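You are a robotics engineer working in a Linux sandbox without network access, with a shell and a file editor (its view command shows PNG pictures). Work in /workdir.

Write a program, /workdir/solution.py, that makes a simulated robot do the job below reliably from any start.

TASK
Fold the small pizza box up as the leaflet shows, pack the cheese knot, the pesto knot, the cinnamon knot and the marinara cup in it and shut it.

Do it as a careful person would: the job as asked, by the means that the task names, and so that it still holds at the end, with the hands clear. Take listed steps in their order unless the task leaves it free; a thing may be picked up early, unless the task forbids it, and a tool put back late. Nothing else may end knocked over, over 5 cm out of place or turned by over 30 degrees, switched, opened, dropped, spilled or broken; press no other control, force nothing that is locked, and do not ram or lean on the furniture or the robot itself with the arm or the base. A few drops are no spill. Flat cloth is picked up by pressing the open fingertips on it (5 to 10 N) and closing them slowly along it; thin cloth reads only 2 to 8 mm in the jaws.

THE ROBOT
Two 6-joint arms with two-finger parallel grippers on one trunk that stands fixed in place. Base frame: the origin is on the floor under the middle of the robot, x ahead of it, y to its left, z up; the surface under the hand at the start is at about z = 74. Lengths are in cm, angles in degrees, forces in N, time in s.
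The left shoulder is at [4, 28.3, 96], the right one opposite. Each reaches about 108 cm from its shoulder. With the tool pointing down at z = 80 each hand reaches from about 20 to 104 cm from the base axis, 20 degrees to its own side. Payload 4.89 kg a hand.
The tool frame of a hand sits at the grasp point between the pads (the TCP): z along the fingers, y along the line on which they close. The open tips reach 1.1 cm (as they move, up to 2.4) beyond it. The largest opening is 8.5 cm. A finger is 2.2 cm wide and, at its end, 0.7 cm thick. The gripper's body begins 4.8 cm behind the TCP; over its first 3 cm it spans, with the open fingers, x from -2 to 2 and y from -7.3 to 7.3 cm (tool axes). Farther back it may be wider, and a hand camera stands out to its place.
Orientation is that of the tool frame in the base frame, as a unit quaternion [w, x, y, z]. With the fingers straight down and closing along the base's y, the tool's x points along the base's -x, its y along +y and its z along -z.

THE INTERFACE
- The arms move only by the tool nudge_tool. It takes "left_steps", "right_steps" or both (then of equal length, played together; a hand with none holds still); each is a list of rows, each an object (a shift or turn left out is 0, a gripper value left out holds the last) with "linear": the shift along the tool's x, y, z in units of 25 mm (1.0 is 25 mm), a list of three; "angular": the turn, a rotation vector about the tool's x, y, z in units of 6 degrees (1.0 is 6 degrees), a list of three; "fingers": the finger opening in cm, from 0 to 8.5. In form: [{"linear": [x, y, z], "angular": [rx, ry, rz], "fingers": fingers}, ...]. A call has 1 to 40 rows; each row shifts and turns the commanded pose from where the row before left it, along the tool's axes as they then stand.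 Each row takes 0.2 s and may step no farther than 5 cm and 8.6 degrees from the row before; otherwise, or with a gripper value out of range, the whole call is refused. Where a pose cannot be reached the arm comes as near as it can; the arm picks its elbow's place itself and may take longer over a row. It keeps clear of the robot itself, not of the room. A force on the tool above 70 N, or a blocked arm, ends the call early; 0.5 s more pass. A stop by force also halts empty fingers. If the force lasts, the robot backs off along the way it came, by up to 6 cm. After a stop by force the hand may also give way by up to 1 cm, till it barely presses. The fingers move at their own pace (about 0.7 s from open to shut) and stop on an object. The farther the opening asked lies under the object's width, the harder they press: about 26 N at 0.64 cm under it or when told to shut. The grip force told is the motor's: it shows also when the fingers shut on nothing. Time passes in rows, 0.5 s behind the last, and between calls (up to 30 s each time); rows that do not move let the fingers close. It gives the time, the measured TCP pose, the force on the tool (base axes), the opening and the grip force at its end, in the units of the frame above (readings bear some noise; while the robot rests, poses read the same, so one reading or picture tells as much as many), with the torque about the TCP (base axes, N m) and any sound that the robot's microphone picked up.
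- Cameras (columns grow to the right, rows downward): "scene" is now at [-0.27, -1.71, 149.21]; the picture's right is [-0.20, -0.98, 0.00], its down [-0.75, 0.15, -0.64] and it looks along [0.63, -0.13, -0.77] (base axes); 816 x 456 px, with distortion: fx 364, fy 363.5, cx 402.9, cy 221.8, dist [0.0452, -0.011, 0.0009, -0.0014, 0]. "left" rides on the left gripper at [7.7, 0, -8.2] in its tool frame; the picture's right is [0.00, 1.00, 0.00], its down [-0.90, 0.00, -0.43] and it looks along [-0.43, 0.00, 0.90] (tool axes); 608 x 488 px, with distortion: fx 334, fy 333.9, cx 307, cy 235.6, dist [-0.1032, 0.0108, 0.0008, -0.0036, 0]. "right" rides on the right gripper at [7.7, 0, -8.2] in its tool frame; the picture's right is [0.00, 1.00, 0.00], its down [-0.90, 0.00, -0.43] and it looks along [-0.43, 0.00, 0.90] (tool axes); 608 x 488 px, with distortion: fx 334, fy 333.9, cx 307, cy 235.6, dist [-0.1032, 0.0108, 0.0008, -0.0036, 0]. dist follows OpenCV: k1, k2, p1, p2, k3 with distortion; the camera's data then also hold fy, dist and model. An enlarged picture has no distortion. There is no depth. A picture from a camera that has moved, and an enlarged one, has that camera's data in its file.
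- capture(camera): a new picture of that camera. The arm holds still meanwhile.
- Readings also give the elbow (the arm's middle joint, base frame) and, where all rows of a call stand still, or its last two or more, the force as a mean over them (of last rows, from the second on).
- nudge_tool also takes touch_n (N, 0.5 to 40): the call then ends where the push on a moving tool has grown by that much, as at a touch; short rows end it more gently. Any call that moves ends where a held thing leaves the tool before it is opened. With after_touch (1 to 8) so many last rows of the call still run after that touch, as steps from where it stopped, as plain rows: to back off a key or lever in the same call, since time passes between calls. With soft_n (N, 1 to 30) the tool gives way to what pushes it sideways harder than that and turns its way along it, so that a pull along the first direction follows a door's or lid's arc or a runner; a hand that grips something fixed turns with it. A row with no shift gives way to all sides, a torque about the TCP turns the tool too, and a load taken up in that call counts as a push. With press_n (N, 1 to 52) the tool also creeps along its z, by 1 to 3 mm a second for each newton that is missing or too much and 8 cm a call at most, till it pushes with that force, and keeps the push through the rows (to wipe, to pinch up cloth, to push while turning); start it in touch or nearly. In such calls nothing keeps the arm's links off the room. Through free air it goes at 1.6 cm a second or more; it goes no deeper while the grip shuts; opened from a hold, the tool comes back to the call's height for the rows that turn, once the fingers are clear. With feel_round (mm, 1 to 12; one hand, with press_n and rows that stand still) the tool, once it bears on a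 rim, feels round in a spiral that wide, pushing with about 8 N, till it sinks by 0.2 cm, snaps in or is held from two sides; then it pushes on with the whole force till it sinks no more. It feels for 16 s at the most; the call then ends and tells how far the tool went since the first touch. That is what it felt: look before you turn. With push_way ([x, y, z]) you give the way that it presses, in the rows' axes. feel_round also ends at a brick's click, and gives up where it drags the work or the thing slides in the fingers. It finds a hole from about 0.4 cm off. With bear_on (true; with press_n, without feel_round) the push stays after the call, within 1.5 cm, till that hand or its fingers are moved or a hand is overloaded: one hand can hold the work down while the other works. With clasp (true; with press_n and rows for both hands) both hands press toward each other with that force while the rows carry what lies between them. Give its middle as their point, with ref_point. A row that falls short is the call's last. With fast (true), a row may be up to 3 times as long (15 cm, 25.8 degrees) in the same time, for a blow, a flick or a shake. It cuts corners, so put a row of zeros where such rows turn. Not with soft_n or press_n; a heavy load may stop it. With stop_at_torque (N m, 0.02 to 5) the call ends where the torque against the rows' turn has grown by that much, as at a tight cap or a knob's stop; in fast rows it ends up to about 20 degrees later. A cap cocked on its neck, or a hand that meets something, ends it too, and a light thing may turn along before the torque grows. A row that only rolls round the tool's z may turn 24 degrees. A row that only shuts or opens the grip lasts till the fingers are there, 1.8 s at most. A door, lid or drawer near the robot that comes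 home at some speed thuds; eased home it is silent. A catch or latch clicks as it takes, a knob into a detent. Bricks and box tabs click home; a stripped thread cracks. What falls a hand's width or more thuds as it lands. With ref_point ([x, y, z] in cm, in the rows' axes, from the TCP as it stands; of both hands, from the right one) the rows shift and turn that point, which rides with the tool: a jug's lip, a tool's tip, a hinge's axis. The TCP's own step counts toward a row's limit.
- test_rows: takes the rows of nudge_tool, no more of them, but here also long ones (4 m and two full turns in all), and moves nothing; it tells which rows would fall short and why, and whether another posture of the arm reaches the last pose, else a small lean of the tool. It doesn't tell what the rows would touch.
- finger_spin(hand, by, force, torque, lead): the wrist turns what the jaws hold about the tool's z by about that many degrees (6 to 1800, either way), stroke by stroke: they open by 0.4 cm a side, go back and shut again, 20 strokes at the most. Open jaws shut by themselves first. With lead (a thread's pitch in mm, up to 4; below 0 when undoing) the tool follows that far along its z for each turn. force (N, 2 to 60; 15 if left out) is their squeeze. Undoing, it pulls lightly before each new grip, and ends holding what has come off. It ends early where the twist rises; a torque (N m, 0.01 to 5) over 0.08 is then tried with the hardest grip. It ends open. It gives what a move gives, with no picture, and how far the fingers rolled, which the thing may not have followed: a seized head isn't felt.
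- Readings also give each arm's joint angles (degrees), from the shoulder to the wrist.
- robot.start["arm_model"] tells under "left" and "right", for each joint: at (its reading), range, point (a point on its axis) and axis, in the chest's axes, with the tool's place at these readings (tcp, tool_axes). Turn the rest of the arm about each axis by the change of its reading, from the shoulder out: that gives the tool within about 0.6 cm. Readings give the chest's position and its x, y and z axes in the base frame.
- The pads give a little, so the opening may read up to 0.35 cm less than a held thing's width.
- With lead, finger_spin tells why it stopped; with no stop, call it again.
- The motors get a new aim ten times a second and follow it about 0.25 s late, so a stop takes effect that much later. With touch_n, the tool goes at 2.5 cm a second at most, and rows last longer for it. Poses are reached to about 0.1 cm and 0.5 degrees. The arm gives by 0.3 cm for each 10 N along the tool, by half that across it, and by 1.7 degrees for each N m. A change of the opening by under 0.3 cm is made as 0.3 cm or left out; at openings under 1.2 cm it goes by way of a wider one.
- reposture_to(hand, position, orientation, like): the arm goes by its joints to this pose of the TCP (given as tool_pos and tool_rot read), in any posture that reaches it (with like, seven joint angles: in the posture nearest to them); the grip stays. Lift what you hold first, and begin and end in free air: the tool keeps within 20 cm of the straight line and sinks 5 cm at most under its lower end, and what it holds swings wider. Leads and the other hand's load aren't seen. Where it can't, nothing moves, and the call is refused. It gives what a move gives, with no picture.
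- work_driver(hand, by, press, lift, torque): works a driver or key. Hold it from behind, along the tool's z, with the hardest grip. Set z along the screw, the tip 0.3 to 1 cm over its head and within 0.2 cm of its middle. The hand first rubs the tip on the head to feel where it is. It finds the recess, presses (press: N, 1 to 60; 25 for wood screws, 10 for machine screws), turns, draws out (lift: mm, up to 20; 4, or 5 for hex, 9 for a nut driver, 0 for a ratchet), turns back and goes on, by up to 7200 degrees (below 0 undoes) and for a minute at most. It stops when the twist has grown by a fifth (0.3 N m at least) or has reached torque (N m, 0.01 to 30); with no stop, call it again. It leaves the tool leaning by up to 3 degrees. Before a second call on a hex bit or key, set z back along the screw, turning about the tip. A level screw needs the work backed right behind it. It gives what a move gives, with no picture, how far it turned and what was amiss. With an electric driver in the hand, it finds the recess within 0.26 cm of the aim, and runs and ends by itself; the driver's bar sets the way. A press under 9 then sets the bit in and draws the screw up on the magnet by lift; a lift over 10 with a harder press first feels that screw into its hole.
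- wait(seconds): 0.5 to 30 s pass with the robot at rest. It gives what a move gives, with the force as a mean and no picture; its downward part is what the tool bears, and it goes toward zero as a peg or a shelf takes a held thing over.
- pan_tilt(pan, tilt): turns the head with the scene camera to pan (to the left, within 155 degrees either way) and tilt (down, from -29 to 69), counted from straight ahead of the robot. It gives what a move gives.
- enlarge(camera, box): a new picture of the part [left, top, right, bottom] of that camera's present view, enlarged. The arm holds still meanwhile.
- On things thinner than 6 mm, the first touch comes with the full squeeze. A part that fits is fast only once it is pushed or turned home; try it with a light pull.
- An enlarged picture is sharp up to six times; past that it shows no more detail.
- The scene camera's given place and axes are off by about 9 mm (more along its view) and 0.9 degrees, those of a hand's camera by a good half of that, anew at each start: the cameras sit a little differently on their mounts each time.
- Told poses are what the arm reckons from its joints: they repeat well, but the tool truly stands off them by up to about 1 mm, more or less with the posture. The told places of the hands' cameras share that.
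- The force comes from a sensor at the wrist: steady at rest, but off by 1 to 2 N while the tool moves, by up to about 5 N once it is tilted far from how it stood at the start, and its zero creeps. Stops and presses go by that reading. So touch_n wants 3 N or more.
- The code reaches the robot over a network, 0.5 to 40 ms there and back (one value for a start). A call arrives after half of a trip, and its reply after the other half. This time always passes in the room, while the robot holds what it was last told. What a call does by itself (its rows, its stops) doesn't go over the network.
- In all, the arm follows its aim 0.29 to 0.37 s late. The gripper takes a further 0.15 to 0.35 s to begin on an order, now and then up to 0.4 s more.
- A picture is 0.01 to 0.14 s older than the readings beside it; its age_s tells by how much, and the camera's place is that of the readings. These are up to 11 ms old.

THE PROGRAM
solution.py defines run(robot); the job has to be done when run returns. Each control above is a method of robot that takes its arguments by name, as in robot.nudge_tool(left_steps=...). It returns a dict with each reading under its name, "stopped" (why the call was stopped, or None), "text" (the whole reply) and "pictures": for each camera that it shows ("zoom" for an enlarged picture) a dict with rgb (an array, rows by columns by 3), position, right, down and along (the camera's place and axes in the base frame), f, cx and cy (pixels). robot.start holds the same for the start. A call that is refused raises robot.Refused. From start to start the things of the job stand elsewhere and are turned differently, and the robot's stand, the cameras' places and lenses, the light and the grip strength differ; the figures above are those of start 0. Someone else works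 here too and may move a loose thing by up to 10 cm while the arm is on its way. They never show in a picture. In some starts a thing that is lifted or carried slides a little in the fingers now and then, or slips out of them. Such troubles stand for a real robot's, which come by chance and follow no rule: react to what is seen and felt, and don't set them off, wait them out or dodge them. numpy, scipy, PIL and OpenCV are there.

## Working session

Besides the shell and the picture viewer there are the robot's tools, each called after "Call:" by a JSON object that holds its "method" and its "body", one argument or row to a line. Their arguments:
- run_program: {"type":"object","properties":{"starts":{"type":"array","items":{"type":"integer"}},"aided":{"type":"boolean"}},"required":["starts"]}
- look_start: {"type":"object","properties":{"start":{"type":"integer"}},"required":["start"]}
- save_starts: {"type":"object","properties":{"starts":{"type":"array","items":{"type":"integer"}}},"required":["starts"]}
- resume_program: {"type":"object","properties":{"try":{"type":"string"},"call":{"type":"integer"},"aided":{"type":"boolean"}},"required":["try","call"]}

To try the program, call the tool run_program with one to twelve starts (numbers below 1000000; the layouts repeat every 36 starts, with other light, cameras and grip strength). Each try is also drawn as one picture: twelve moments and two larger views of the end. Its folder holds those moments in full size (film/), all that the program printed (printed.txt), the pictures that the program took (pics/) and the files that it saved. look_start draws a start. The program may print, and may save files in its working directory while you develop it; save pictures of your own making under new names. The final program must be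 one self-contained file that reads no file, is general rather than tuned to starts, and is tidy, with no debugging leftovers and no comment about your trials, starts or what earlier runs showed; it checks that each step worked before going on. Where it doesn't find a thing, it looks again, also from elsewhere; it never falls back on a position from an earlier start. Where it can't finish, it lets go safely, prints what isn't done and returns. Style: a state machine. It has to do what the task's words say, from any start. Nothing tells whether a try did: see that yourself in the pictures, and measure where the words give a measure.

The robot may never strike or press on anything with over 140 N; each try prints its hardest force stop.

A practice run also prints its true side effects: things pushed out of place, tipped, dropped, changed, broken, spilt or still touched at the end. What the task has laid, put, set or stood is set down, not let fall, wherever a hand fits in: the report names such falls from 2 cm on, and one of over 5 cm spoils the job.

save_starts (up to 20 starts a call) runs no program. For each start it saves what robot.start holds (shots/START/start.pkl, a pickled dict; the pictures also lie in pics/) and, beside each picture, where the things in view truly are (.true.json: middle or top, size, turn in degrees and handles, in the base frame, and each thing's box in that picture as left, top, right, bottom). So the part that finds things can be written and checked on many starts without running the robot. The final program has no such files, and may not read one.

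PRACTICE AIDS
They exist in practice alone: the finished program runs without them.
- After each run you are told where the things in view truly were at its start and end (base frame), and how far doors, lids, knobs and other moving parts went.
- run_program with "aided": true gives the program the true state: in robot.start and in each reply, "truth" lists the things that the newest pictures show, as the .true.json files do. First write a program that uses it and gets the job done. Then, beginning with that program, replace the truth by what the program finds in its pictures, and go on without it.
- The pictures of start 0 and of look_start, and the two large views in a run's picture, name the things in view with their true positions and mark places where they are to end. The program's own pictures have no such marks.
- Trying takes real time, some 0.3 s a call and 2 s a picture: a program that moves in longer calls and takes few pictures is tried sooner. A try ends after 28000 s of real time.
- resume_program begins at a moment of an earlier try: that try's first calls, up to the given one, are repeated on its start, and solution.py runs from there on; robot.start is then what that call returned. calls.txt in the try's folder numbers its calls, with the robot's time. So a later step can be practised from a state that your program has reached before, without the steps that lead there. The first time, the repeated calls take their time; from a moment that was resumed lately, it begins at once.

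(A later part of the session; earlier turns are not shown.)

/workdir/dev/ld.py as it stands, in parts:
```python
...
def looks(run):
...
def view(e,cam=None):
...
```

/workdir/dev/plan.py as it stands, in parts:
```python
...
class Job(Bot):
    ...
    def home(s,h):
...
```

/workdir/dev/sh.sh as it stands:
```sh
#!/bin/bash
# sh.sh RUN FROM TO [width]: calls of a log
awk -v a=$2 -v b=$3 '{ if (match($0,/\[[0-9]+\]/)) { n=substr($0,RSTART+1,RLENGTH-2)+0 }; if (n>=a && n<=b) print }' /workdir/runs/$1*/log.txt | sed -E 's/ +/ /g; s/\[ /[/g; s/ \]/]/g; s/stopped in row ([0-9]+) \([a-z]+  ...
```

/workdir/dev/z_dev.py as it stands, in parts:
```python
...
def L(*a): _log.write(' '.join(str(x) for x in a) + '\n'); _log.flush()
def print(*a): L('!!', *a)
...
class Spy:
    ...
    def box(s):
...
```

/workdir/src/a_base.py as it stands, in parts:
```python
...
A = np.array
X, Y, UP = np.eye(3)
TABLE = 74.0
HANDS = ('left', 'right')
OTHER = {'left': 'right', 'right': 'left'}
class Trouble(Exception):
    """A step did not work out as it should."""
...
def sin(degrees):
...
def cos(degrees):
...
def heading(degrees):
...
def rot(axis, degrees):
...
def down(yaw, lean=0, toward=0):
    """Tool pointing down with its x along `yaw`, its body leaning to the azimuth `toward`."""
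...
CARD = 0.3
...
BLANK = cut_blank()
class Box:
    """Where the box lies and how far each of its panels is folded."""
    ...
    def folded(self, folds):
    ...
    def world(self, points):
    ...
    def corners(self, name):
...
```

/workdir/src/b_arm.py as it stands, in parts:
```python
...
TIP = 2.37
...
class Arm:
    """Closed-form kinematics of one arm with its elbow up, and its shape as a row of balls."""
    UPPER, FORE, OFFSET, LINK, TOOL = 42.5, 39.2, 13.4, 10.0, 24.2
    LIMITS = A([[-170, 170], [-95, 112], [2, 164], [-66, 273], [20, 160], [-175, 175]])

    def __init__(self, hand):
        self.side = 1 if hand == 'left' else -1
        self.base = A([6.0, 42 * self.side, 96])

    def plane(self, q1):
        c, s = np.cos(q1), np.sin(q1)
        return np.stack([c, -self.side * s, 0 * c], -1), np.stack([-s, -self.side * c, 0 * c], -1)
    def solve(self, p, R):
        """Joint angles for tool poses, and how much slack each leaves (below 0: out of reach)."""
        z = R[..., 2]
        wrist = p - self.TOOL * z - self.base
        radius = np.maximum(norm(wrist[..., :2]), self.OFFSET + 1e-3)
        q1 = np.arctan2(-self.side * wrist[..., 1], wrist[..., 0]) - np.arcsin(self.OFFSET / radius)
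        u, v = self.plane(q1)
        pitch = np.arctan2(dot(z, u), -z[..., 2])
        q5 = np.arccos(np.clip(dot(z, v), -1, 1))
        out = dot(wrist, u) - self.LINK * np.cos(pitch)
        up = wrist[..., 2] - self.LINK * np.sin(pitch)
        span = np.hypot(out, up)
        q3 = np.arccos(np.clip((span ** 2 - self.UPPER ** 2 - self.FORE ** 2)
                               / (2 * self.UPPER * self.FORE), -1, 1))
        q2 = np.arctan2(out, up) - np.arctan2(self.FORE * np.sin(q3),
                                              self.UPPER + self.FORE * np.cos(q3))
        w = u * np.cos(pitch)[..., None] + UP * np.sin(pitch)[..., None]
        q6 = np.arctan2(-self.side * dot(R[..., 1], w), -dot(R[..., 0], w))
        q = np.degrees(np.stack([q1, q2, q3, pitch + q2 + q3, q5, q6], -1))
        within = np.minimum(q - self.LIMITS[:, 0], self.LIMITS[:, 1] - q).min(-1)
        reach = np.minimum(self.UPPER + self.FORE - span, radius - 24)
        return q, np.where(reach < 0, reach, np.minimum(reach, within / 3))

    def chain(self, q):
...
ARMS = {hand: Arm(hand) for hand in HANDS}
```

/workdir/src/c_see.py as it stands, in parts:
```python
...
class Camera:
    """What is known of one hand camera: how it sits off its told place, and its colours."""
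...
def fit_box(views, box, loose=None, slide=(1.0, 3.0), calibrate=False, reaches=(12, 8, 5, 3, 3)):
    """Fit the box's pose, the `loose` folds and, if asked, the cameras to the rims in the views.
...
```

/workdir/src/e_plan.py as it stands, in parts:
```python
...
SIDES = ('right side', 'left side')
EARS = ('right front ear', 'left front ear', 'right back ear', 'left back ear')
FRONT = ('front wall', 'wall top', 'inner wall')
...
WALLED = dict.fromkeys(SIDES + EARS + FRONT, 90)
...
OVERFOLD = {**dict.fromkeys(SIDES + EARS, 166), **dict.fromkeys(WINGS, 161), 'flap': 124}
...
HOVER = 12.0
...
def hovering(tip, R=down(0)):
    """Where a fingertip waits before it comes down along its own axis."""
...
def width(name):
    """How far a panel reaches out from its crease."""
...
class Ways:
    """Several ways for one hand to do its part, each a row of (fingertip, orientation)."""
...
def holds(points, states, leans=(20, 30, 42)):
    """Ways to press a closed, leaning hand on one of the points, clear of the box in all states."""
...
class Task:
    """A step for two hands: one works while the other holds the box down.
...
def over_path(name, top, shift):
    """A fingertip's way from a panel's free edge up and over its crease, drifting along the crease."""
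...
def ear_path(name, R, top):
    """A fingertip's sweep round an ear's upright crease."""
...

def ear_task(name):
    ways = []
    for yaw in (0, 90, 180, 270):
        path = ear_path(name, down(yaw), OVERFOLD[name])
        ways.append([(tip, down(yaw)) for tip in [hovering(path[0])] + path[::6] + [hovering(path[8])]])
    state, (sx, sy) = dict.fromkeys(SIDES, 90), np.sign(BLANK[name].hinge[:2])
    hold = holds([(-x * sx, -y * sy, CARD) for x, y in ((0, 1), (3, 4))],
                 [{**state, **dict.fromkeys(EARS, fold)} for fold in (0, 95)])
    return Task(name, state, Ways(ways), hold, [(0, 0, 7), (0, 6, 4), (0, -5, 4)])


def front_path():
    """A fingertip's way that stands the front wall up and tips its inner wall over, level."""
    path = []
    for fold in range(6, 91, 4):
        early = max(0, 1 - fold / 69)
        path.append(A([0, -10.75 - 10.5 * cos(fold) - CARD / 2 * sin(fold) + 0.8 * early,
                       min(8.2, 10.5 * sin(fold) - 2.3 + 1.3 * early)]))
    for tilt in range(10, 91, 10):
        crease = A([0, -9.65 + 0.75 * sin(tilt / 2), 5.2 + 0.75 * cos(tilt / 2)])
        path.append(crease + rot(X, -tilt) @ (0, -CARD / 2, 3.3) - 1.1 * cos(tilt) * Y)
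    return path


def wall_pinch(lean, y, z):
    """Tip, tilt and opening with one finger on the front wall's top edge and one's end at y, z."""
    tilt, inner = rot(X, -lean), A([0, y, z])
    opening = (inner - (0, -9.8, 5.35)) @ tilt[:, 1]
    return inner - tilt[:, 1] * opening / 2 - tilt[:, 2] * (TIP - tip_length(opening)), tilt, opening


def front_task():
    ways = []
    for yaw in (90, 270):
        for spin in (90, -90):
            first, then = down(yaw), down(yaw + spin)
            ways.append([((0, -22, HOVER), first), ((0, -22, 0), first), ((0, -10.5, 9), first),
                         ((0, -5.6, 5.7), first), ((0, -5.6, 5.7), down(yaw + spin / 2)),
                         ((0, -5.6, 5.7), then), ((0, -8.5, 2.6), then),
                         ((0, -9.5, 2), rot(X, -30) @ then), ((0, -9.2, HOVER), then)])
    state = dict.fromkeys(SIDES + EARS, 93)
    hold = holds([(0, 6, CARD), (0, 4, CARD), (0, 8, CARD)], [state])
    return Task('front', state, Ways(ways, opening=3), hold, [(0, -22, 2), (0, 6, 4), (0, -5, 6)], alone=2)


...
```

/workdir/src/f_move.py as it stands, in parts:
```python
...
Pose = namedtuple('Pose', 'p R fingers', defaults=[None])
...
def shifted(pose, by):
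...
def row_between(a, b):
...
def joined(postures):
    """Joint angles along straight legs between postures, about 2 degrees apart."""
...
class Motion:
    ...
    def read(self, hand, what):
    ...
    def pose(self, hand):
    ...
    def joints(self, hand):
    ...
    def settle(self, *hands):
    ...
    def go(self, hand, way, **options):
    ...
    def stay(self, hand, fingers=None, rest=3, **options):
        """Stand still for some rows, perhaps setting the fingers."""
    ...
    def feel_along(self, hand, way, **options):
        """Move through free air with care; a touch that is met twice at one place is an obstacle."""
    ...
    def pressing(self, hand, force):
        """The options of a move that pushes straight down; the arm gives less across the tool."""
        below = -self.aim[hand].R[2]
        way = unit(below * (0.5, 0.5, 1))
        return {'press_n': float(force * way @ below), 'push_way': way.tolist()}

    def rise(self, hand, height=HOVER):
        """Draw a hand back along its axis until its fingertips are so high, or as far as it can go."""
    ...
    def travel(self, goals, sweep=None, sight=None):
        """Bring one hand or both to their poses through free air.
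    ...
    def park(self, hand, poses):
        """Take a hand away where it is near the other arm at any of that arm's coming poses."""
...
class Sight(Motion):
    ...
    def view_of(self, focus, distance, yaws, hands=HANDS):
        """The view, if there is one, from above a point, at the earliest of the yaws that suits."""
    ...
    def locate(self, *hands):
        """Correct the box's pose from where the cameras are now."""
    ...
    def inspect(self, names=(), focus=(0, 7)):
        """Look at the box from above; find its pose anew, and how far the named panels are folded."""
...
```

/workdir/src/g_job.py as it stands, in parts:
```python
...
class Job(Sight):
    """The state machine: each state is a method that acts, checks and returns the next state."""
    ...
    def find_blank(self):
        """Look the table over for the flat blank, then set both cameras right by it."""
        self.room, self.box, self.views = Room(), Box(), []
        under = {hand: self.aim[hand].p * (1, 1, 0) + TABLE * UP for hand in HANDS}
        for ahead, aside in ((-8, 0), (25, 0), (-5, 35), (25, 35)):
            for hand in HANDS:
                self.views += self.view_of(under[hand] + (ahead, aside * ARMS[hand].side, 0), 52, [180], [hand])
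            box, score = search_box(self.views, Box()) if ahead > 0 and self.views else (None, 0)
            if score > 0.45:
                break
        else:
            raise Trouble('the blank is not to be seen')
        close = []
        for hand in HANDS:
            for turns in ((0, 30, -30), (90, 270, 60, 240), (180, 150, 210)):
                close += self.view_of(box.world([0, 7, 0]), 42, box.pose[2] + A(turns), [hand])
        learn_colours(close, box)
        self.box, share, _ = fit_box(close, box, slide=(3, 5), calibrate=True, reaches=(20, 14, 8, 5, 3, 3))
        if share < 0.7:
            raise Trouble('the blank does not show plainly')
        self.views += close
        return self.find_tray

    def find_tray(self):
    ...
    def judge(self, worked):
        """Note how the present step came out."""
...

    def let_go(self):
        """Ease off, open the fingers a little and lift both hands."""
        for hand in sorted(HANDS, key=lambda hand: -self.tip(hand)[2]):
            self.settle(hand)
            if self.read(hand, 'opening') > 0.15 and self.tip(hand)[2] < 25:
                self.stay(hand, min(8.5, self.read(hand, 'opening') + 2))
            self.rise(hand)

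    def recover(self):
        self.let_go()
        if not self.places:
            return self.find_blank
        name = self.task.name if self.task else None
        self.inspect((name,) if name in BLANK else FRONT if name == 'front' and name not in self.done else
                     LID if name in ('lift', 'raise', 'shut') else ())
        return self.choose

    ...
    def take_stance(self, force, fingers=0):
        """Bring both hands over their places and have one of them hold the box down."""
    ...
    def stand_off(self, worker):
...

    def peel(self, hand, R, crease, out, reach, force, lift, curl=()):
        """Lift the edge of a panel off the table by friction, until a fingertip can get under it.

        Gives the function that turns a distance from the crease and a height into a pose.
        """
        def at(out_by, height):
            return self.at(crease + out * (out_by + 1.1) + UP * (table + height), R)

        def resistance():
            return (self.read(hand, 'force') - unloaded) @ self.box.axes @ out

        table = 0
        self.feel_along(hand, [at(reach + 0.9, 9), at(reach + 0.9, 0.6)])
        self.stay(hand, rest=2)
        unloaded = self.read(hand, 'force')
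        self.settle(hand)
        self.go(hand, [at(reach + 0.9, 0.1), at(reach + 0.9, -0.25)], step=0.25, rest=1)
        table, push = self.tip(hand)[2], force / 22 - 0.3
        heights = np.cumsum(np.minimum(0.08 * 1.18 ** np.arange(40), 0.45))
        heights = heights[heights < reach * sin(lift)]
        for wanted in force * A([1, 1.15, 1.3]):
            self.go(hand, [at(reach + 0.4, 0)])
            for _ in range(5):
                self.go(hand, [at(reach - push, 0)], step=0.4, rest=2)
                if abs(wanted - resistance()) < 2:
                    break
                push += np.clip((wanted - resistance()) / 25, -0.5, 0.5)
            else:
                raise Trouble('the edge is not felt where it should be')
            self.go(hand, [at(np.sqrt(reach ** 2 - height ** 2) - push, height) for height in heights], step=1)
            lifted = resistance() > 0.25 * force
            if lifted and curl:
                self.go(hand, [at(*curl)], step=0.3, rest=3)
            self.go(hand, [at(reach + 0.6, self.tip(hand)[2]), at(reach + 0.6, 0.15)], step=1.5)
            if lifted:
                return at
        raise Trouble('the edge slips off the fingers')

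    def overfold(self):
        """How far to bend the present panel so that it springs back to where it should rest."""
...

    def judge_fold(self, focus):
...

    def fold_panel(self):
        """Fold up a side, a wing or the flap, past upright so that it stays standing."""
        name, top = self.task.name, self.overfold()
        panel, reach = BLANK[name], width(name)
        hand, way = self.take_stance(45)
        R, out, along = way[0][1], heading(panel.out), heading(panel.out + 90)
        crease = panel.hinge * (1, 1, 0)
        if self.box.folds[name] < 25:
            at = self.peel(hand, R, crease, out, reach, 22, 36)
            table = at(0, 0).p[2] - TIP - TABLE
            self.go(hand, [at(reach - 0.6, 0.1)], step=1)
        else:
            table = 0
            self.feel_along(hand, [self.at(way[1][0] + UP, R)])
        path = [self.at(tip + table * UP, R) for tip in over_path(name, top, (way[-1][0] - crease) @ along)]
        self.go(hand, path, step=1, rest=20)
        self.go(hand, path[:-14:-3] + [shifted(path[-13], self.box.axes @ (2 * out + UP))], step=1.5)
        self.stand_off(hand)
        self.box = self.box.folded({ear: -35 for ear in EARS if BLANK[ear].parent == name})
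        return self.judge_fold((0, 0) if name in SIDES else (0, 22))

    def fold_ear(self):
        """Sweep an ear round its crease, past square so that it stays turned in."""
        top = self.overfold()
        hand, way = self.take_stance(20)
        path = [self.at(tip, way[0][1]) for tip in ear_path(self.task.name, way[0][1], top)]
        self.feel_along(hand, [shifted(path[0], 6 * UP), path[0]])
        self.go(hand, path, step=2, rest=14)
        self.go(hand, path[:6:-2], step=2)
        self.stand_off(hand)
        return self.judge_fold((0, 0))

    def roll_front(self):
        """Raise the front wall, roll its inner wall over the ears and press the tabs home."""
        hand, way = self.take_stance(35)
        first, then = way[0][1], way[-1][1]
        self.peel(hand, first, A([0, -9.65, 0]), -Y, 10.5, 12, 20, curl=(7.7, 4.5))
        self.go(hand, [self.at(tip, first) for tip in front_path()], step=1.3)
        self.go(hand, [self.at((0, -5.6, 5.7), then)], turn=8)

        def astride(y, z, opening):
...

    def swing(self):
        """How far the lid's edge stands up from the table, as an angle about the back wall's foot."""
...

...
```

```bash
cd /workdir; dev/sh.sh 042_start13 105 166 150 | grep -E "n(3[0-9]|2[0-9]|6|7|5) |^==" | cut -c1-150 | head -40; dev/sh.sh 042_start30 186 190 150;  dev/sh.sh 042_start30 152 158 250; dev/sh.sh 042_start30 299 303 150
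```

```text
 [105] l n5 tip [-0.01 0.9 1.96] F [-0.1 -0.98 0.6] | [66.4 -3.9 -125.] RS=88 RFE=-28 RBE=-28 LS=90 LFE=-34 LBE=-34
 [107] l n7 tip [0. 0.95 0.81] F [-3.7 -6.35 19.9] | [66.5 -4. -125.] RS=88 RFE=-28 RBE=-28 LS=90 LFE=-34 LBE=-34
 [110] r n35 tip [6.92 -6.07 2.27] F [-1.1 0.05 -0.1] | [66.5 -4. -125.] RS=81 RFE=162 RBE=-28 LS=90 LFE=-34 LBE=-34
 [111] r n7 tip [8.15 -13.37 2.25] F [-0.2 -0.04 -0.1] | [66.5 -4. -125.] RS=81 RFE=92 RBE=-28 LS=90 LFE=-34 LBE=-34
 [112] r n6 tip [8.18 -13.38 12.24] F [-0.1 -0.26 -0.3] | [66.5 -4. -125.] RS=81 RFE=92 RBE=-28 LS=90 LFE=-34 LBE=-34
 [114] l n7 tip [-6.09 0.93 12.28] F [-0.0 -0.56 0.2] | [66.5 -4. -125.] RS=81 RFE=92 RBE=-28 LS=90 LFE=-34 LBE=-34
== [116] fold_ear left back ear box [66.34 -4.02 -125.86]
 [118] l n7 tip [-14.35 9.04 11.86] F [-0.8 -0.64 0.1] | [66.5 -4. -125.] RS=81 RBE=-28 LS=90 LFE=-34 LBE=-34
 [124] r n7 tip [-0.11 -0.95 0.63] F [6.5 -3.78 19.] | [66.5 -4. -125.] RS=81 RFE=92 RBE=-28 LS=90 LFE=-34 LBE=-34
 [127] l n35 tip [-6.89 5.94 2.21] F [0.1 -0.3 0.7] | [66.5 -4. -125.] RS=81 RFE=92 RBE=-28 LS=82 LFE=-34 LBE=161
 [128] l n7 tip [-8.12 13.25 2.22] F [-0.5 -0.77 0.1] | [66.5 -4. -125.] RS=81 RFE=92 LS=82 LFE=-34 LBE=91
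 [129] l n6 tip [-8.18 13.26 12.25] F [-0.4 -0.35 -0.1] | [66.5 -4. -125.] RS=81 RFE=92 RBE=-28 LS=82 LFE=-34 LBE=91
 [131] r n6 tip [3.86 -0.97 12.1] F [-0.2 -0.18 -2.2] | [66.5 -4. -125.] RS=81 RFE=92 RBE=-28 LS=82 LBE=91
 [133] l n7 tip [4.26 -0.02 25.59] F [-0.9 -0.06 0.2] op 8.53 gf 0.1 | [66.5 -4. -125.] RS=81 RFE=92 RBE=-28 LS=82 LFE=-34 LBE=91
== [133] fold_ear right back ear box [66.48 -3.89 -125.93]
 [141] l n7 tip [0.05 -0.88 0.62] F [-0.3 -8.03 17.8] | [66.6 -4. -125.] RS=81 RFE=92 RBE=-28 LS=82 LFE=-34 LBE=91
 [144] r n35 tip [7.14 5.88 2.22] F [-1.0 -0.02 -0.3] | [66.7 -4.1 -125.] RS=79 RFE=92 RBE=167 LS=82 LFE=-34 LBE=91
 [145] r n7 tip [8.05 13.27 2.29] F [-0.8 -0.21 -0.3] | [66.7 -4.1 -125.] RS=79 RFE=92 RBE=94 LS=82 LBE=91
 [146] r n6 tip [8.15 13.24 12.29] F [-0.2 -0.17 -0.4] | [66.7 -4.1 -125.] RS=79 RFE=92 RBE=94 LS=82 LFE=-34 LBE=91
 [148] l n6 tip [-0.31 -4.78 12.49] F [-1.4 -0.53 -1.3] | [66.7 -4.1 -125.] RS=79 RFE=92 RBE=94 LS=82 LFE=-34
== [150] fold_ear left front ear box [66.59 -4.02 -125.84]
 [158] r n7 tip [-0.06 1.04 0.64] F [7.8 -4.04 19.7] | [66.7 -4. -125.] RS=79 RFE=92 RBE=94 LS=82 LFE=-34 LBE=91
 [161] l n35 tip [-7.11 -5.91 2.28] F [0.0 -0.86 0.7] | [66.8 -4. -125.] RS=79 RFE=92 RBE=94 LS=80 LFE=162 LBE=91
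 [162] l n7 tip [-8.03 -13.24 2.23] F [-0.1 -0.26 0.3] | [66.8 -4. -125.] RS=79 RFE=92 RBE=94 LS=80 LFE=92 LBE=91
 [163] l n6 tip [-7.99 -13.31 12.26] F [-0.5 -0.13 -0.2] | [66.8 -4. -125.] RS=79 RFE=92 RBE=94 LS=80 LFE=92 LBE=91
 [165] r n6 tip [4.11 1.11 12.43] F [-0.6 -0.61 -2.] | [66.8 -4. -125.] RS=79 RFE=92 RBE=94 LS=80 LFE=92 LBE=91
 ~ [186] locate err [-0.31 -0.22 -0.16] 
 [187] r n4 tip [-14.35 9.02 2.27] F [-0.5 0.37 0.3] | [36.9 -57.6 -173.] RS=90 RFE=-36 LS=91 LFE=-38 LBE=-38
 [188] r n35 tip [-6.84 5.94 2.26] F [0.3 0.87 -0.4] | [36.9 -57.6 -173.] RS=90 RFE=-36 RBE=-36 LS=84 LFE=-38 LBE=167
 [189] r n7 tip [-8.15 13.16 2.21] F [-0.2 0.0 -0.2] | [36.9 -57.6 -173.] RS=90 RFE=-36 LS=84 LFE=-38 LBE=94
 [190] r n6 tip [-8.12 13.27 12.21] F [-0.4 0.0 0.] | [36.9 -57.7 -173.] RS=90 RFE=-36 RBE=-36 LS=84 LFE=-38 LBE=94
 [152] r n13 tip [9.06 -0.07 13.] F [-0.0 -0.1 0.6] op 2.95 gf 0.1 | [36.6 -62.6 -172.] RS=90 RFE=-36 RBE=-36 LS=33
 ~ [153] locate err [0.17 0.07 -0.44] 
 [154] r n4 tip [9.18 -0.01 2.93] F [0.1 0.09 0.4] op 2.95 gf 0.2 | [36.6 -62.6 -172.] RS=90 RFE=-36 RBE=-36 LS=33
 [155] r n4 tip [9.18 0. 2.94] F [-0.4 0.97 0.] op 0.29 gf 35.6 | [36.4 -62.6 -172.] RS=90 RFE=-36 RBE=-36 LS=33
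 [156] r n8 tip [8.1 -6.14 2.98] F [0.1 0.28 -0.2] op 0.29 gf 35.8 right hand out of reach, approached as far as the arm can: row 6 (row 6: the arm would meet the robot's body; short by 1.3 cm and 0.0 degrees) | [36.7 -56.5 -173.] RS=90 RFE=-36 RBE=-
!! slide box: an arm fell short of its pose
 [157] r n4 tip [8.1 -6.13 2.98] F [0.1 0.79 -0.2] op 2.28 gf 0.1 | [36.7 -56.5 -173.] RS=90 RFE=-36 RBE=-36 LS=32
 [158] r n6 tip [8.11 -6.2 12.5] F [0.1 0.28 -0.5] op 2.28 gf 0.1 | [36.7 -56.5 -173.] RS=90 RFE=-36 RBE=-36 LS=32
 ~ [299] locate err [0.1 -0.32 0.63] 
 [300] l n5 tip [-0.03 8.02 2.28] F [-0.1 1. -0.6] | [31.5 -67. -13.] RS=79 RFE=93 RBE=92 LS=90 LBE=94
 [301] l n8 tip [0.04 8.06 1.02] F [-0.7 0.56 0.3] TOUCH7 | [31.5 -67. -13.] RS=79 RFE=93 RBE=92 LS=90 LBE=94
 [302] l n7 tip [0.25 7.31 0.98] F [-4.6 12.19 31.3] | [31.5 -67.8 -13.] RS=79 RFE=93 RBE=92 LS=90 LBE=94
 ~ [303] locate err [0.02 -0.33 0.75] 
```

```bash
cd /workdir; cat > dev/x1.py <<'EOF'

def experiment(self):
    r=self.robot; h='right'
    # reach near the body
    for z in (76.4,88):
      for az in (30,0,-40,-70):
        out=[]
        for yaw in (0,90,180,270):
            lim=None
            for rad in (30,28,26,24):
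                goal=Pose(A([6+rad*cos(az),-42+rad*sin(az),z]),down(az+yaw))
                q,sl=ARMS[h].solve(goal.p,goal.R)
                if abs(q[5])>172: lim='roll'; break
                path=joined([self.joints(h),ARMS[h].solve(goal.p+(0,0,8)+heading(az)*10,goal.R)[0],q])[::12]
                p,R,_=ARMS[h].chain(path); P=[self.aim[h]]+[Pose(a,b) for a,b in zip(p,R)]+[goal]
                t=r.r.test_rows(right_steps=[row_between(a,b) for a,b in zip(P,P[1:])])['text']
                if 'short' in t and 'would meet' in t: lim=f"{rad} q{np.round(q)} {t[t.index('would meet'):][:52]}"; break
            out.append(f'{yaw}:{lim}')
        L('reach',z,az,*out)
    def touch(tag,R,op):
        tip=A([35.1,-37.9,74]); P=lambda z:Pose(tip+UP*z-R[:,2]*TIP,R,op)
        self.settle(h); self.go(h,[P(0.6)],rest=2); self.settle(h)
        try:
            self.go(h,[P(0.1),P(-0.25)],step=0.25,rest=6); L('OK',tag,self.read(h,'force'),self.pose(h).p)
        except Trouble as e: L('SPIKE',tag,str(e)[:30])
        self.settle(h); self.go(h,[P(1)]); self.settle(h)
    for yaw in (165,-15):
        R=down(yaw)
        if ARMS[h].solve(A([35.1,-37.9,77]),R)[1]<0: L('skip',yaw); continue
        self.travel({h:Pose(A([35.1,-37.9,86]),R,0)})
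        for k in range(2):
            touch(f'{yaw} flat',R,0); touch(f'{yaw} open',R,0.4); touch(f'{yaw} lean2',down(yaw,2,yaw),0); touch(f'{yaw} lean2s',down(yaw,2,yaw+90),0)
        self.rise(h)
Job.choose=experiment
EOF
dev/mk.py o=1 resume=runs/042_start30/state26.pkl extra=dev/x1.py
```

```text
ok 245269
```

Call:
{"method": "run_program", "body": {
  "starts": [30],
  "aided": true
}}

```text
start 30: the program ran to its end; ended at 44 s after 138 calls; force stops 3, the hardest at 70 N; side effects: none; picture: runs/043_start30/film.png
truly, at the start (base frame, cm): small pizza box middle [44.9, -64.5, 74.1], turned -171.0 degrees; cheese knot middle [41.7, -21.6, 75.7], turned 33.0 degrees; small pizza box inside top [44.9, -64.7, 74.3], turned -171.0 degrees; pesto knot middle [48.8, -17.0, 75.7], turned 83.0 degrees; cinnamon knot middle [37.1, -14.5, 75.7], turned 133.0 degrees; marinara cup middle [44.2, -10.0, 75.7], turned 33.0 degrees; order tray middle [42.9, -15.8, 74.6], turned 33.0 degrees; small pizza box inner wall middle [42.1, -46.8, 74.1], turned to -0.0 degrees (shut 90.0, open 0.0); small pizza box wall top middle [42.5, -49.6, 74.1], turned to -0.0 degrees (shut 90.0, open 0.0); small pizza box front wall middle [43.0, -52.4, 74.1], turned to -0.0 degrees (shut 90.0, open 0.0); small pizza box right front ear middle [31.4, -54.2, 74.1], turned to -0.0 degrees (shut 90.0, open 0.0); small pizza box left front ear middle [54.5, -50.6, 74.1], turned to -0.0 degrees (shut 90.0, open 0.0); small pizza box right side middle [33.3, -66.3, 74.1], turned to 0.0 degrees (shut 90.0, open 0.0); small pizza box left side middle [56.5, -62.7, 74.1], turned to 0.0 degrees (shut 90.0, open 0.0); box leaflet middle [77.1, -52.2, 87.3],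 turned -103.0 degrees; small pizza box back wall middle [46.8, -76.6, 74.1], turned to -0.0 degrees (shut 90.0, open 0.0)
truly, at the end (base frame, cm): small pizza box middle [44.9, -64.5, 74.1], turned -171.0 degrees; cheese knot middle [41.7, -21.6, 75.7], turned 33.0 degrees; small pizza box inside top [44.9, -64.7, 74.3], turned -171.0 degrees; pesto knot middle [48.8, -17.0, 75.7], turned 83.0 degrees; cinnamon knot middle [37.1, -14.5, 75.7], turned 133.0 degrees; marinara cup middle [44.2, -10.0, 75.7], turned 33.0 degrees; small pizza box inner wall middle [42.1, -46.8, 74.1], turned to -0.0 degrees (shut 90.0, open 0.0); small pizza box wall top middle [42.5, -49.6, 74.1], turned to -0.0 degrees (shut 90.0, open 0.0); small pizza box front wall middle [43.0, -52.4, 74.1], turned to -0.0 degrees (shut 90.0, open 0.0); small pizza box right front ear middle [31.4, -54.2, 74.1], turned to -0.0 degrees (shut 90.0, open 0.0); small pizza box left front ear middle [54.5, -50.6, 74.1], turned to -0.0 degrees (shut 90.0, open 0.0); order tray middle [42.9, -15.8, 74.6], turned 33.0 degrees; small pizza box right side middle [33.3, -66.3, 74.1], turned to 0.0 degrees (shut 90.0, open 0.0); small pizza box left side middle [56.5, -62.7, 74.1], turned to 0.0 degrees (shut 90.0, open 0.0); small pizza box right back ear middle [35.2, -78.4, 74.1], turned to 0.0 degrees (shut 90.0, open 0.0); small pizza box back wall middle [46.8, -76.6, 74.1], turned to -0.0 degrees (shut 90.0, open 0.0)
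truly, parts that move: small pizza box inner wall turns from 90 (shut) to 0 (open) degrees: -0 at the start, -0 to -0 on the way, -0 at the end; small pizza box wall top turns from 90 (shut) to 0 (open) degrees: -0 at the start, -0 to -0 on the way, -0 at the end; small pizza box front wall turns from 90 (shut) to 0 (open) degrees: -0 at the start, -0 to -0 on the way, -0 at the end; small pizza box right front ear turns from 90 (shut) to 0 (open) degrees: -0 at the start, -0 to -0 on the way, -0 at the end; small pizza box left front ear turns from 90 (shut) to 0 (open) degrees: -0 at the start, -0 to -0 on the way, -0 at the end; small pizza box right side turns from 90 (shut) to 0 (open) degrees: 0 at the start, 0 to 0 on the way, 0 at the end; small pizza box left side turns from 90 (shut) to 0 (open) degrees: 0 at the start, 0 to 0 on the way, 0 at the end; small pizza box back wall turns from 90 (shut) to 0 (open) degrees: -0 at the start, -0 to -0 on the way, -0 at the end
```

```bash
cd /workdir; grep -vE "^  \[" runs/043*/log.txt | sed -E 's/ +/ /g' | cut -c1-420
```

```text
reach 76.4 30 0:26 q[ -1. 3. 162. 165. 90. 149.] would meet the robot's body; short by 0.6 cm and 0.0 90:26 q[ -1. 3. 162. 165. 90. 59.] would meet the robot's body; short by 1.5 cm and 0.0 180:26 q[ -1. 3. 162. 165. 90. -31.] would meet the robot's body; short by 1.6 cm and 0.0 270:26 q[ -1. 3. 162. 165. 90. -121.] would meet the robot's body; short by 1.5 cm and 0.0
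reach 76.4 0 0:26 q[-31. 3. 162. 165. 90. 149.] would meet the robot's body; short by 0.6 cm and 0.0 90:26 q[-31. 3. 162. 165. 90. 59.] would meet the robot's body; short by 1.5 cm and 0.0 180:26 q[-31. 3. 162. 165. 90. -31.] would meet the robot's body; short by 1.6 cm and 0.0 270:26 q[ -31. 3. 162. 165. 90. -121.] would meet the robot's body; short by 1.5 cm and 0.0
reach 76.4 -40 0:26 q[-71. 3. 162. 165. 90. 149.] would meet the robot's body; short by 0.6 cm and 0.0 90:26 q[-71. 3. 162. 165. 90. 59.] would meet the robot's body; short by 1.5 cm and 0.0 180:26 q[-71. 3. 162. 165. 90. -31.] would meet the robot's body; short by 1.6 cm and 0.0 270:26 q[ -71. 3. 162. 165. 90. -121.] would meet the robot's body; short by 1.5 cm and 0.0
reach 76.4 -70 0:26 q[-101. 3. 162. 165. 90. 149.] would meet the robot's body; short by 0.6 cm and 0.0 90:26 q[-101. 3. 162. 165. 90. 59.] would meet the robot's body; short by 1.5 cm and 0.0 180:26 q[-101. 3. 162. 165. 90. -31.] would meet the robot's body; short by 1.5 cm and 0.0 270:26 q[-101. 3. 162. 165. 90. -121.] would meet the robot's body; short by 1.5 cm and 0.0
reach 88 30 0:None 90:None 180:None 270:None
reach 88 0 0:None 90:None 180:None 270:None
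reach 88 -40 0:None 90:None 180:None 270:None
reach 88 -70 0:None 90:None 180:None 270:None
OK 165 flat [-0.4 -1.6 9.7] [ 35.15 -37.94 76.39]
SPIKE 165 open stopped in row 6 (right hand):
OK 165 lean2 [-0.6 -0.4 9.5] [ 35.04 -37.89 76.42]
OK 165 lean2s [-0.6 0.9 10.1] [ 35.06 -37.96 76.39]
OK 165 flat [-2. 0.5 11. ] [ 35.05 -37.89 76.41]
SPIKE 165 open stopped in row 7 (right hand):
SPIKE 165 lean2 stopped in row 5 (right hand):
OK 165 lean2s [-1.3 0.8 10.2] [ 35.06 -37.97 76.41]
skip -15
== END t=43.6 calls 26 cpu 0 [ 44.9 -64.5 -171. ] 
```

```bash
cd /workdir; cat > dev/ed.py <<'EOF'
def sub(f,a,b):
    f='/workdir/src/'+f; s=open(f).read(); assert s.count(a)==1,(f,s.count(a),a); open(f,'w').write(s.replace(a,b))
def between(f,a,b,new):
    f='/workdir/src/'+f; s=open(f).read(); i=s.index(a); j=s.index(b,i+1) if b else len(s); open(f,'w').write(s[:i]+new+s[j:])
EOF
python3 - <<'EOF'
exec(open('/workdir/dev/ed.py').read())
sub('b_arm.py',"reach = np.minimum(self.UPPER + self.FORE - span, radius - 24)","reach = np.min([self.UPPER + self.FORE - span, span - 14.8, radius - 22], 0)")
sub('b_arm.py',"[2, 164]","[2, 170]")
sub('f_move.py',"the arm gives less across the tool","the arm gives more across the tool")
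sub('f_move.py',"below * (0.5, 0.5, 1)","below * (1.5, 1.5, 1)")
between('e_plan.py','def ear_task(','def front_path(','''def side_push(name, R):
    """A fingertip's way that sets the side wall next to an ear upright again."""
    sx, sy = np.sign(BLANK[name].hinge[:2])
    finger = 1.1 * abs(R[0, 0]) + 0.7 * abs(R[0, 1])
    return [A([sx * (x + finger), sy * y, 4.1]) for x, y in ((11, 12), (11, 6.5), (8.95, 6.5), (10.5, 6.5))]


def ear_task(name):
    ways = []
    for yaw in (0, 90, 180, 270):
        path = ear_path(name, down(yaw), OVERFOLD[name])
        ways.append([(tip, down(yaw)) for tip in [hovering(path[0])] + path[::6] + [hovering(path[8])]])
    state, (sx, sy) = dict.fromkeys(SIDES, 90), np.sign(BLANK[name].hinge[:2])
    points = [(0, -sy), (-3 * sx, -4 * sy), (0, 6 - 18 * sy), (-4 * sx, 27)]
    hold = holds([(*point, CARD) for point in points], [{**state, **dict.fromkeys(EARS, fold)} for fold in (0, 95)])
    return Task(name, state, Ways(ways), hold, [(0, 0, 7), (0, 6, 4), (0, -5, 4)])


''')
sub('e_plan.py','''def wall_pinch(''','''def hook_path(wall, bent):
    """The like of that way for a front whose inner wall is bent over already."""
    path = []
    for fold, bend in np.r_[np.linspace((wall - 18, bent), (90, bent), 14),
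                            np.linspace((90, bent), (90, max(bent, 90)), 4)]:
        wall_top, half, along = (rot(X, -turn) @ -Y for turn in (fold, fold + bend / 2, fold + bend))
        crease = A([0, -9.65, CARD / 2]) + 5.05 * wall_top + 0.75 * half + CARD / 2 * np.cross(along, X)
        tip = crease + 3.3 * along
        path.append(A([0, min(tip[1], crease[1] + 4.7 * along[1]) - 1.1 * max(along[2], 0), tip[2]]))
    return path


def wall_pinch(''')
sub('e_plan.py',"""((0, -5.6, 5.7), then), ((0, -8.5, 2.6), then),
                         ((0, -9.5, 2), rot(X, -30) @ then), ((0, -9.2, HOVER), then)])""","""((0, -5.6, 5.7), then), ((0, -8, 7), rot(X, -25) @ then),
                         ((0, -8.5, 2.6), then), ((0, -9.5, 2), rot(X, -30) @ then), ((0, -9.2, HOVER), then)])""")
sub('e_plan.py',"alone=2)","alone=4)")
between('g_job.py','    def let_go(','    def recover(','''    def let_go(self):
        """Open the fingers a little and lift both hands, the one that presses harder last."""
        for hand in sorted(HANDS, key=lambda hand: self.read(hand, 'force')[2]):
            self.settle(hand)
            if self.read(hand, 'opening') > 0.15 and self.tip(hand)[2] < 25:
                self.stay(hand, min(8.5, self.read(hand, 'opening') + 2))
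            self.rise(hand)

''')
between('g_job.py','    def peel(','    def overfold(','''    def peel(self, hand, R, crease, out, reach, force, lift, curl=()):
        """Lift the edge of a panel off the table by friction, until a fingertip can get under it."""
        def at(out_by, height):
            return self.at(crease + out * (out_by + 1.1) + UP * height, R)

        def resistance():
            return (self.read(hand, 'force') - unloaded) @ self.box.axes @ out

        self.feel_along(hand, [at(reach + 0.9, 9), at(reach + 0.9, 0.6)])
        self.stay(hand, rest=2)
        unloaded = self.read(hand, 'force')
        heights = np.cumsum(np.minimum(0.08 * 1.18 ** np.arange(40), 0.45))
        heights = heights[heights < reach * sin(lift)]
        for wanted, low in ((force, 0.03), (1.1 * force, -0.02), (1.2 * force, -0.07)):
            self.settle(hand)
            self.go(hand, [at(reach + 0.5, low)], step=0.4)
            push = wanted / 24
            for _ in range(5):
                self.go(hand, [at(reach - push, low)], step=0.4, rest=2)
                if resistance() > 0.93 * wanted:
                    break
                push += min((wanted - resistance()) / 18, 0.6)
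            else:
                raise Trouble('the edge is not felt where it should be')
            shift = (self.tip(hand) - crease) @ out - 1.1 - reach
            self.box, push = self.box.at(self.box.pose + self.box.axes @ out * shift), push + shift
            self.go(hand, [at(np.sqrt(reach ** 2 - height ** 2) - push, height) for height in heights], step=1)
            lifted = resistance() > 2.5
            if lifted and curl:
                self.go(hand, [at(*curl)], step=0.3, rest=3)
            self.go(hand, [at(reach + 0.8, self.tip(hand)[2]), at(reach + 0.8, 0.2)], step=1.5)
            if lifted:
                return
        raise Trouble('the edge slips off the fingers')

''')
between('g_job.py','    def fold_panel(','    def swing(','''    def fold_panel(self):
        """Fold up a side, a wing or the flap, past upright so that it stays standing."""
        name, top = self.task.name, self.overfold()
        panel, reach = BLANK[name], width(name)
        hand, way = self.take_stance(48)
        R, out, along = way[0][1], heading(panel.out), heading(panel.out + 90)
        crease = panel.hinge * (1, 1, 0)
        if self.box.folds[name] < 12:
            self.peel(hand, R, crease, out, reach, 26, 38)
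        else:
            self.feel_along(hand, [self.at(way[1][0] + UP, R)])
        self.go(hand, [self.at(crease + out * (reach + by) + 0.12 * UP, R) for by in (1.8, 0.4)], step=1)
        path = [self.at(tip, R) for tip in over_path(name, top, (way[-1][0] - crease) @ along)]
        self.go(hand, path, step=1, rest=20)
        self.go(hand, path[:-14:-3] + [shifted(path[-13], self.box.axes @ (2 * out + UP))], step=1.5)
        self.stand_off(hand)
        self.box = self.box.folded({ear: -35 for ear in EARS if BLANK[ear].parent == name})
        return self.judge_fold((0, 0) if name in SIDES else (0, 22))

    def fold_ear(self):
        """Sweep an ear round its crease, past square so that it stays turned in."""
        name, top = self.task.name, self.overfold()
        hand, ((_, R), *_) = self.take_stance(20)
        path = [self.at(tip, R) for tip in ear_path(name, R, top)]
        self.feel_along(hand, [shifted(path[0], 6 * UP), path[0]])
        self.go(hand, path, step=2, rest=14)
        self.go(hand, path[:6:-2], step=2)
        self.go(hand, [self.at(tip, R) for tip in side_push(name, R)[:3]], step=1.2, rest=3)
        self.go(hand, [self.at(side_push(name, R)[3], R)])
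        self.stand_off(hand)
        return self.judge_fold((0, 0))

    def stand_front(self, hand, R):
        """Push the front wall upright and its inner wall level; the fingertip stays on top of it."""
        wall, bent = self.box.folds['front wall'], sum(self.box.folds[name] for name in FRONT[1:])
        if bent > 55:
            path = [self.at(tip, R) for tip in hook_path(wall, min(bent, 110))]
            self.feel_along(hand, [shifted(path[0], 5 * UP), path[0]])
        else:
            path = [self.at(tip, R) for tip in front_path()]
            if self.box.corners('inner wall')[:, 2].max() > TABLE + 1.3:
                self.feel_along(hand, [self.at((0, -22, 9), R), self.at((0, -22, 0.5), R)])
            else:
                self.peel(hand, R, A([0, -9.65, 0]), -Y, 10.5, 13, 20, curl=(7.7, 4.5))
                path = [self.at(tip, R) for tip in front_path()]
        self.go(hand, path, step=1.3)
        return 5.7 - 3.3 * sin(np.clip(bent, 90, 110) - 90)

    def roll_front(self):
        """Raise the front wall, roll its inner wall over the ears and press the tabs home."""
        hand, way = self.take_stance(35)
        R = way[-1][1]

        def astride(y, z, opening, lean=0):
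            tilt = rot(X, -lean)
            return self.at((0, y, z + 0.7 * sin(lean)) - tilt[:, 1] * opening / 2, tilt @ R, opening)

        level = self.stand_front(hand, way[0][1])
        self.go(hand, [astride(-5.6, level, 0)], turn=8)
        self.rise(OTHER[hand])
        self.park(OTHER[hand], [self.at(*pose) for pose in way[-4:]])
        self.go(hand, [astride(-5.7, level, 0, 25)], turn=5)
        self.go(hand, [astride(-5.9, level, opening, 25) for opening in (1.3, 2.3, 3.3, 4.3, 5.2)], rest=3)
        self.go(hand, [astride(-5.9, level - lean / -50 - 0.5, 5.2, lean) for lean in (20, 15, 10, 5, 0)])
        self.go(hand, [astride(-5.9, 4.3, 5.2)], step=0.5)
        for y, z, opening in ((-5.9, 4.0, 4.2), (-6.2, 3.0, 3.7), (-7.0, 2.6, 2.9)):
            self.go(hand, [astride(y, z, opening)], rest=2)
        for lean, y, z, squeeze in ((8, -7.0, 2.3, 0), (16, -6.9, 1.8, 0), (24, -6.9, 1.3, 0), (30, -7.0, 1.05, 0),
                                    (30, -7.7, 1.05, 0.7), (30, -8.4, 1.05, 0.7), (30, -9.3, 1.05, 0.7)):
            tip, tilt, opening = wall_pinch(lean, y, z)
            self.go(hand, [self.at(tip, tilt @ R, max(0, opening - squeeze))], turn=3, rest=4 if squeeze else 2)
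        self.stay(hand, 5)
        self.go(hand, [self.at((0, -9.15, 6.5), R)], step=1)
        self.box = self.box.folded(dict.fromkeys(FRONT, 90))
        self.rise(hand)
        self.stay(hand, 0)
        self.locate(hand)
        self.go(hand, [self.at((0, -9.15, 6.5), R)])
        self.go(hand, [self.at((0, -9.15, 4.1), R)], step=0.5, rest=2)
        self.go(hand, [self.at((0, -9.25, 6.5), R)])
        self.stay(hand, 3)
        self.feel_along(hand, [self.at((0, -9.25, 3), R)])
        self.stay(hand, 0, rest=4)
        thickness = self.read(hand, 'opening')
        self.stay(hand, 3)
        self.rise(hand)
        locked = 0.6 < thickness < 1.4
        if locked:
            self.box, self.locked = self.box.folded(WALLED), tuple(WALLED)
        self.inspect(() if locked else FRONT, (0, 0))
        return self.judge(locked)

''')
sub('g_job.py',"level - lean / -50 - 0.5","level - 0.5 + lean / 50")
sub('g_job.py','''            for turns in ((0, 30, -30), (90, 270, 60, 240), (180, 150, 210)):
                close += self.view_of(box.world([0, 7, 0]), 42, box.pose[2] + A(turns), [hand])
''','''            for y, turns in ((-3, (0, 30, -30)), (7, (90, 270, 60, 240)), (18, (180, 150, 210))):
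                close += self.view_of(box.world([0, y, 0]), 42, box.pose[2] + A(turns), [hand])
''')
sub('g_job.py','''        self.box, share, _ = fit_box(close, box, slide=(3, 5), calibrate=True, reaches=(20, 14, 8, 5, 3, 3))
''','''        self.views += close
        self.box, share, _ = fit_box(self.views, box, slide=(3, 5), calibrate=True, reaches=(20, 14, 8, 5, 3, 3))
''')
sub('g_job.py','''            raise Trouble('the blank does not show plainly')
        self.views += close
''','''            raise Trouble('the blank does not show plainly')
''')
EOF
cat > dev/t8.py <<'EOF'
exec(open('/workdir/dev/ld.py').read())
print(A(hook_path(22,94))[:,1:].T); print(A(hook_path(90,110))[:,1:].T); print(A(hook_path(5,60))[:,1:].T); print(A(front_path())[-5:,1:].T)
for run in ('042_start13','042_start30'):
    D=looks(run); S=[e for e in D if e['tag'] is None and e['task'] is None][:10]
    for name,pick in (('close',S[4:]),('all',S)):
        cams={h:Camera() for h in HANDS}
        for h in HANDS: vars(cams[h]).update(D[-1]['camera'] if 0 else [e for e in D if e['hand']==h][-1]['camera']); cams[h].offset=np.zeros(6)
        V=[view(e,cams[e['hand']]) for e in pick]; t=Box(*S[0]['truth'])
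        b,share,u=fit_box(V,t,slide=(3,5),calibrate=True,reaches=(20,14,8,5,3,3))
        print(run,name,b.pose-t.pose,round(share,2),u,cams['left'].offset,cams['right'].offset)
EOF
python3 dev/t8.py
```

```text
[[-15.64 -15.1  -14.49 -13.81 -13.08 -12.3  -11.49 -10.65  -9.8   -8.95  -8.11  -7.28  -6.49  -5.82  -5.82  -5.82  -5.82  -5.82]
 [  4.33   4.87   5.34   5.75   6.08   6.33   6.5    6.58   6.58   6.5    6.32   6.07   5.74   5.33   5.33   5.33   5.33   5.33]]
[[-7.47 -7.34 -7.22 -7.1  -6.98 -6.86 -6.75 -6.63 -6.52 -6.41 -6.3  -6.19 -6.09 -5.99 -5.99 -5.99 -5.99 -5.99]
 [ 5.29  5.23  5.18  5.12  5.05  4.99  4.92  4.85  4.77  4.69  4.61  4.53  4.45  4.36  4.36  4.36  4.36  4.36]]
[[-19.19 -18.84 -18.31 -17.62 -16.78 -15.8  -14.82 -13.82 -12.74 -11.6  -10.42  -9.23  -8.04  -6.89  -6.89  -6.44  -6.08  -5.82]
 [  1.75   2.81   3.81   4.75   5.6    6.34   6.97   7.46   7.82   8.03   8.09   8.     7.76   7.37   7.37   6.8    6.2    5.58]]
[[-7.61 -7.04 -6.55 -6.14 -5.82]
 [ 8.12  7.63  7.08  6.5   5.88]]
042_start13 close [ 0.04 -0.01 -1.03] 0.94 [0.04 0.03 0.35] [-0.05 -0.1   0.6  -0.2  -0.26 -0.36] [ 0.32  0.19 -0.31 -0.24  0.11  0.39]
042_start13 all [-0.03 -0.02 -0.51] 0.93 [0.02 0.02 0.08] [ 0.02 -0.12  0.58 -0.24 -0.26 -0.9 ] [ 0.2   0.11 -0.32 -0.34  0.33 -0.08]
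042_start30 close [ 0.09 -0.05 -0.07] 0.96 [0.04 0.03 0.29] [-0.13  0.02  0.18 -0.16 -0.17 -0.11] [-0.03  0.03 -0.6   0.31  0.33  0.43]
042_start30 all [ 0.07 -0.03  0.12] 0.95 [0.02 0.02 0.08] [ 0.15  0.08  0.09 -0.13 -0.47 -0.34] [-0.11 -0.06 -0.61  0.19  0.42  0.24]
```

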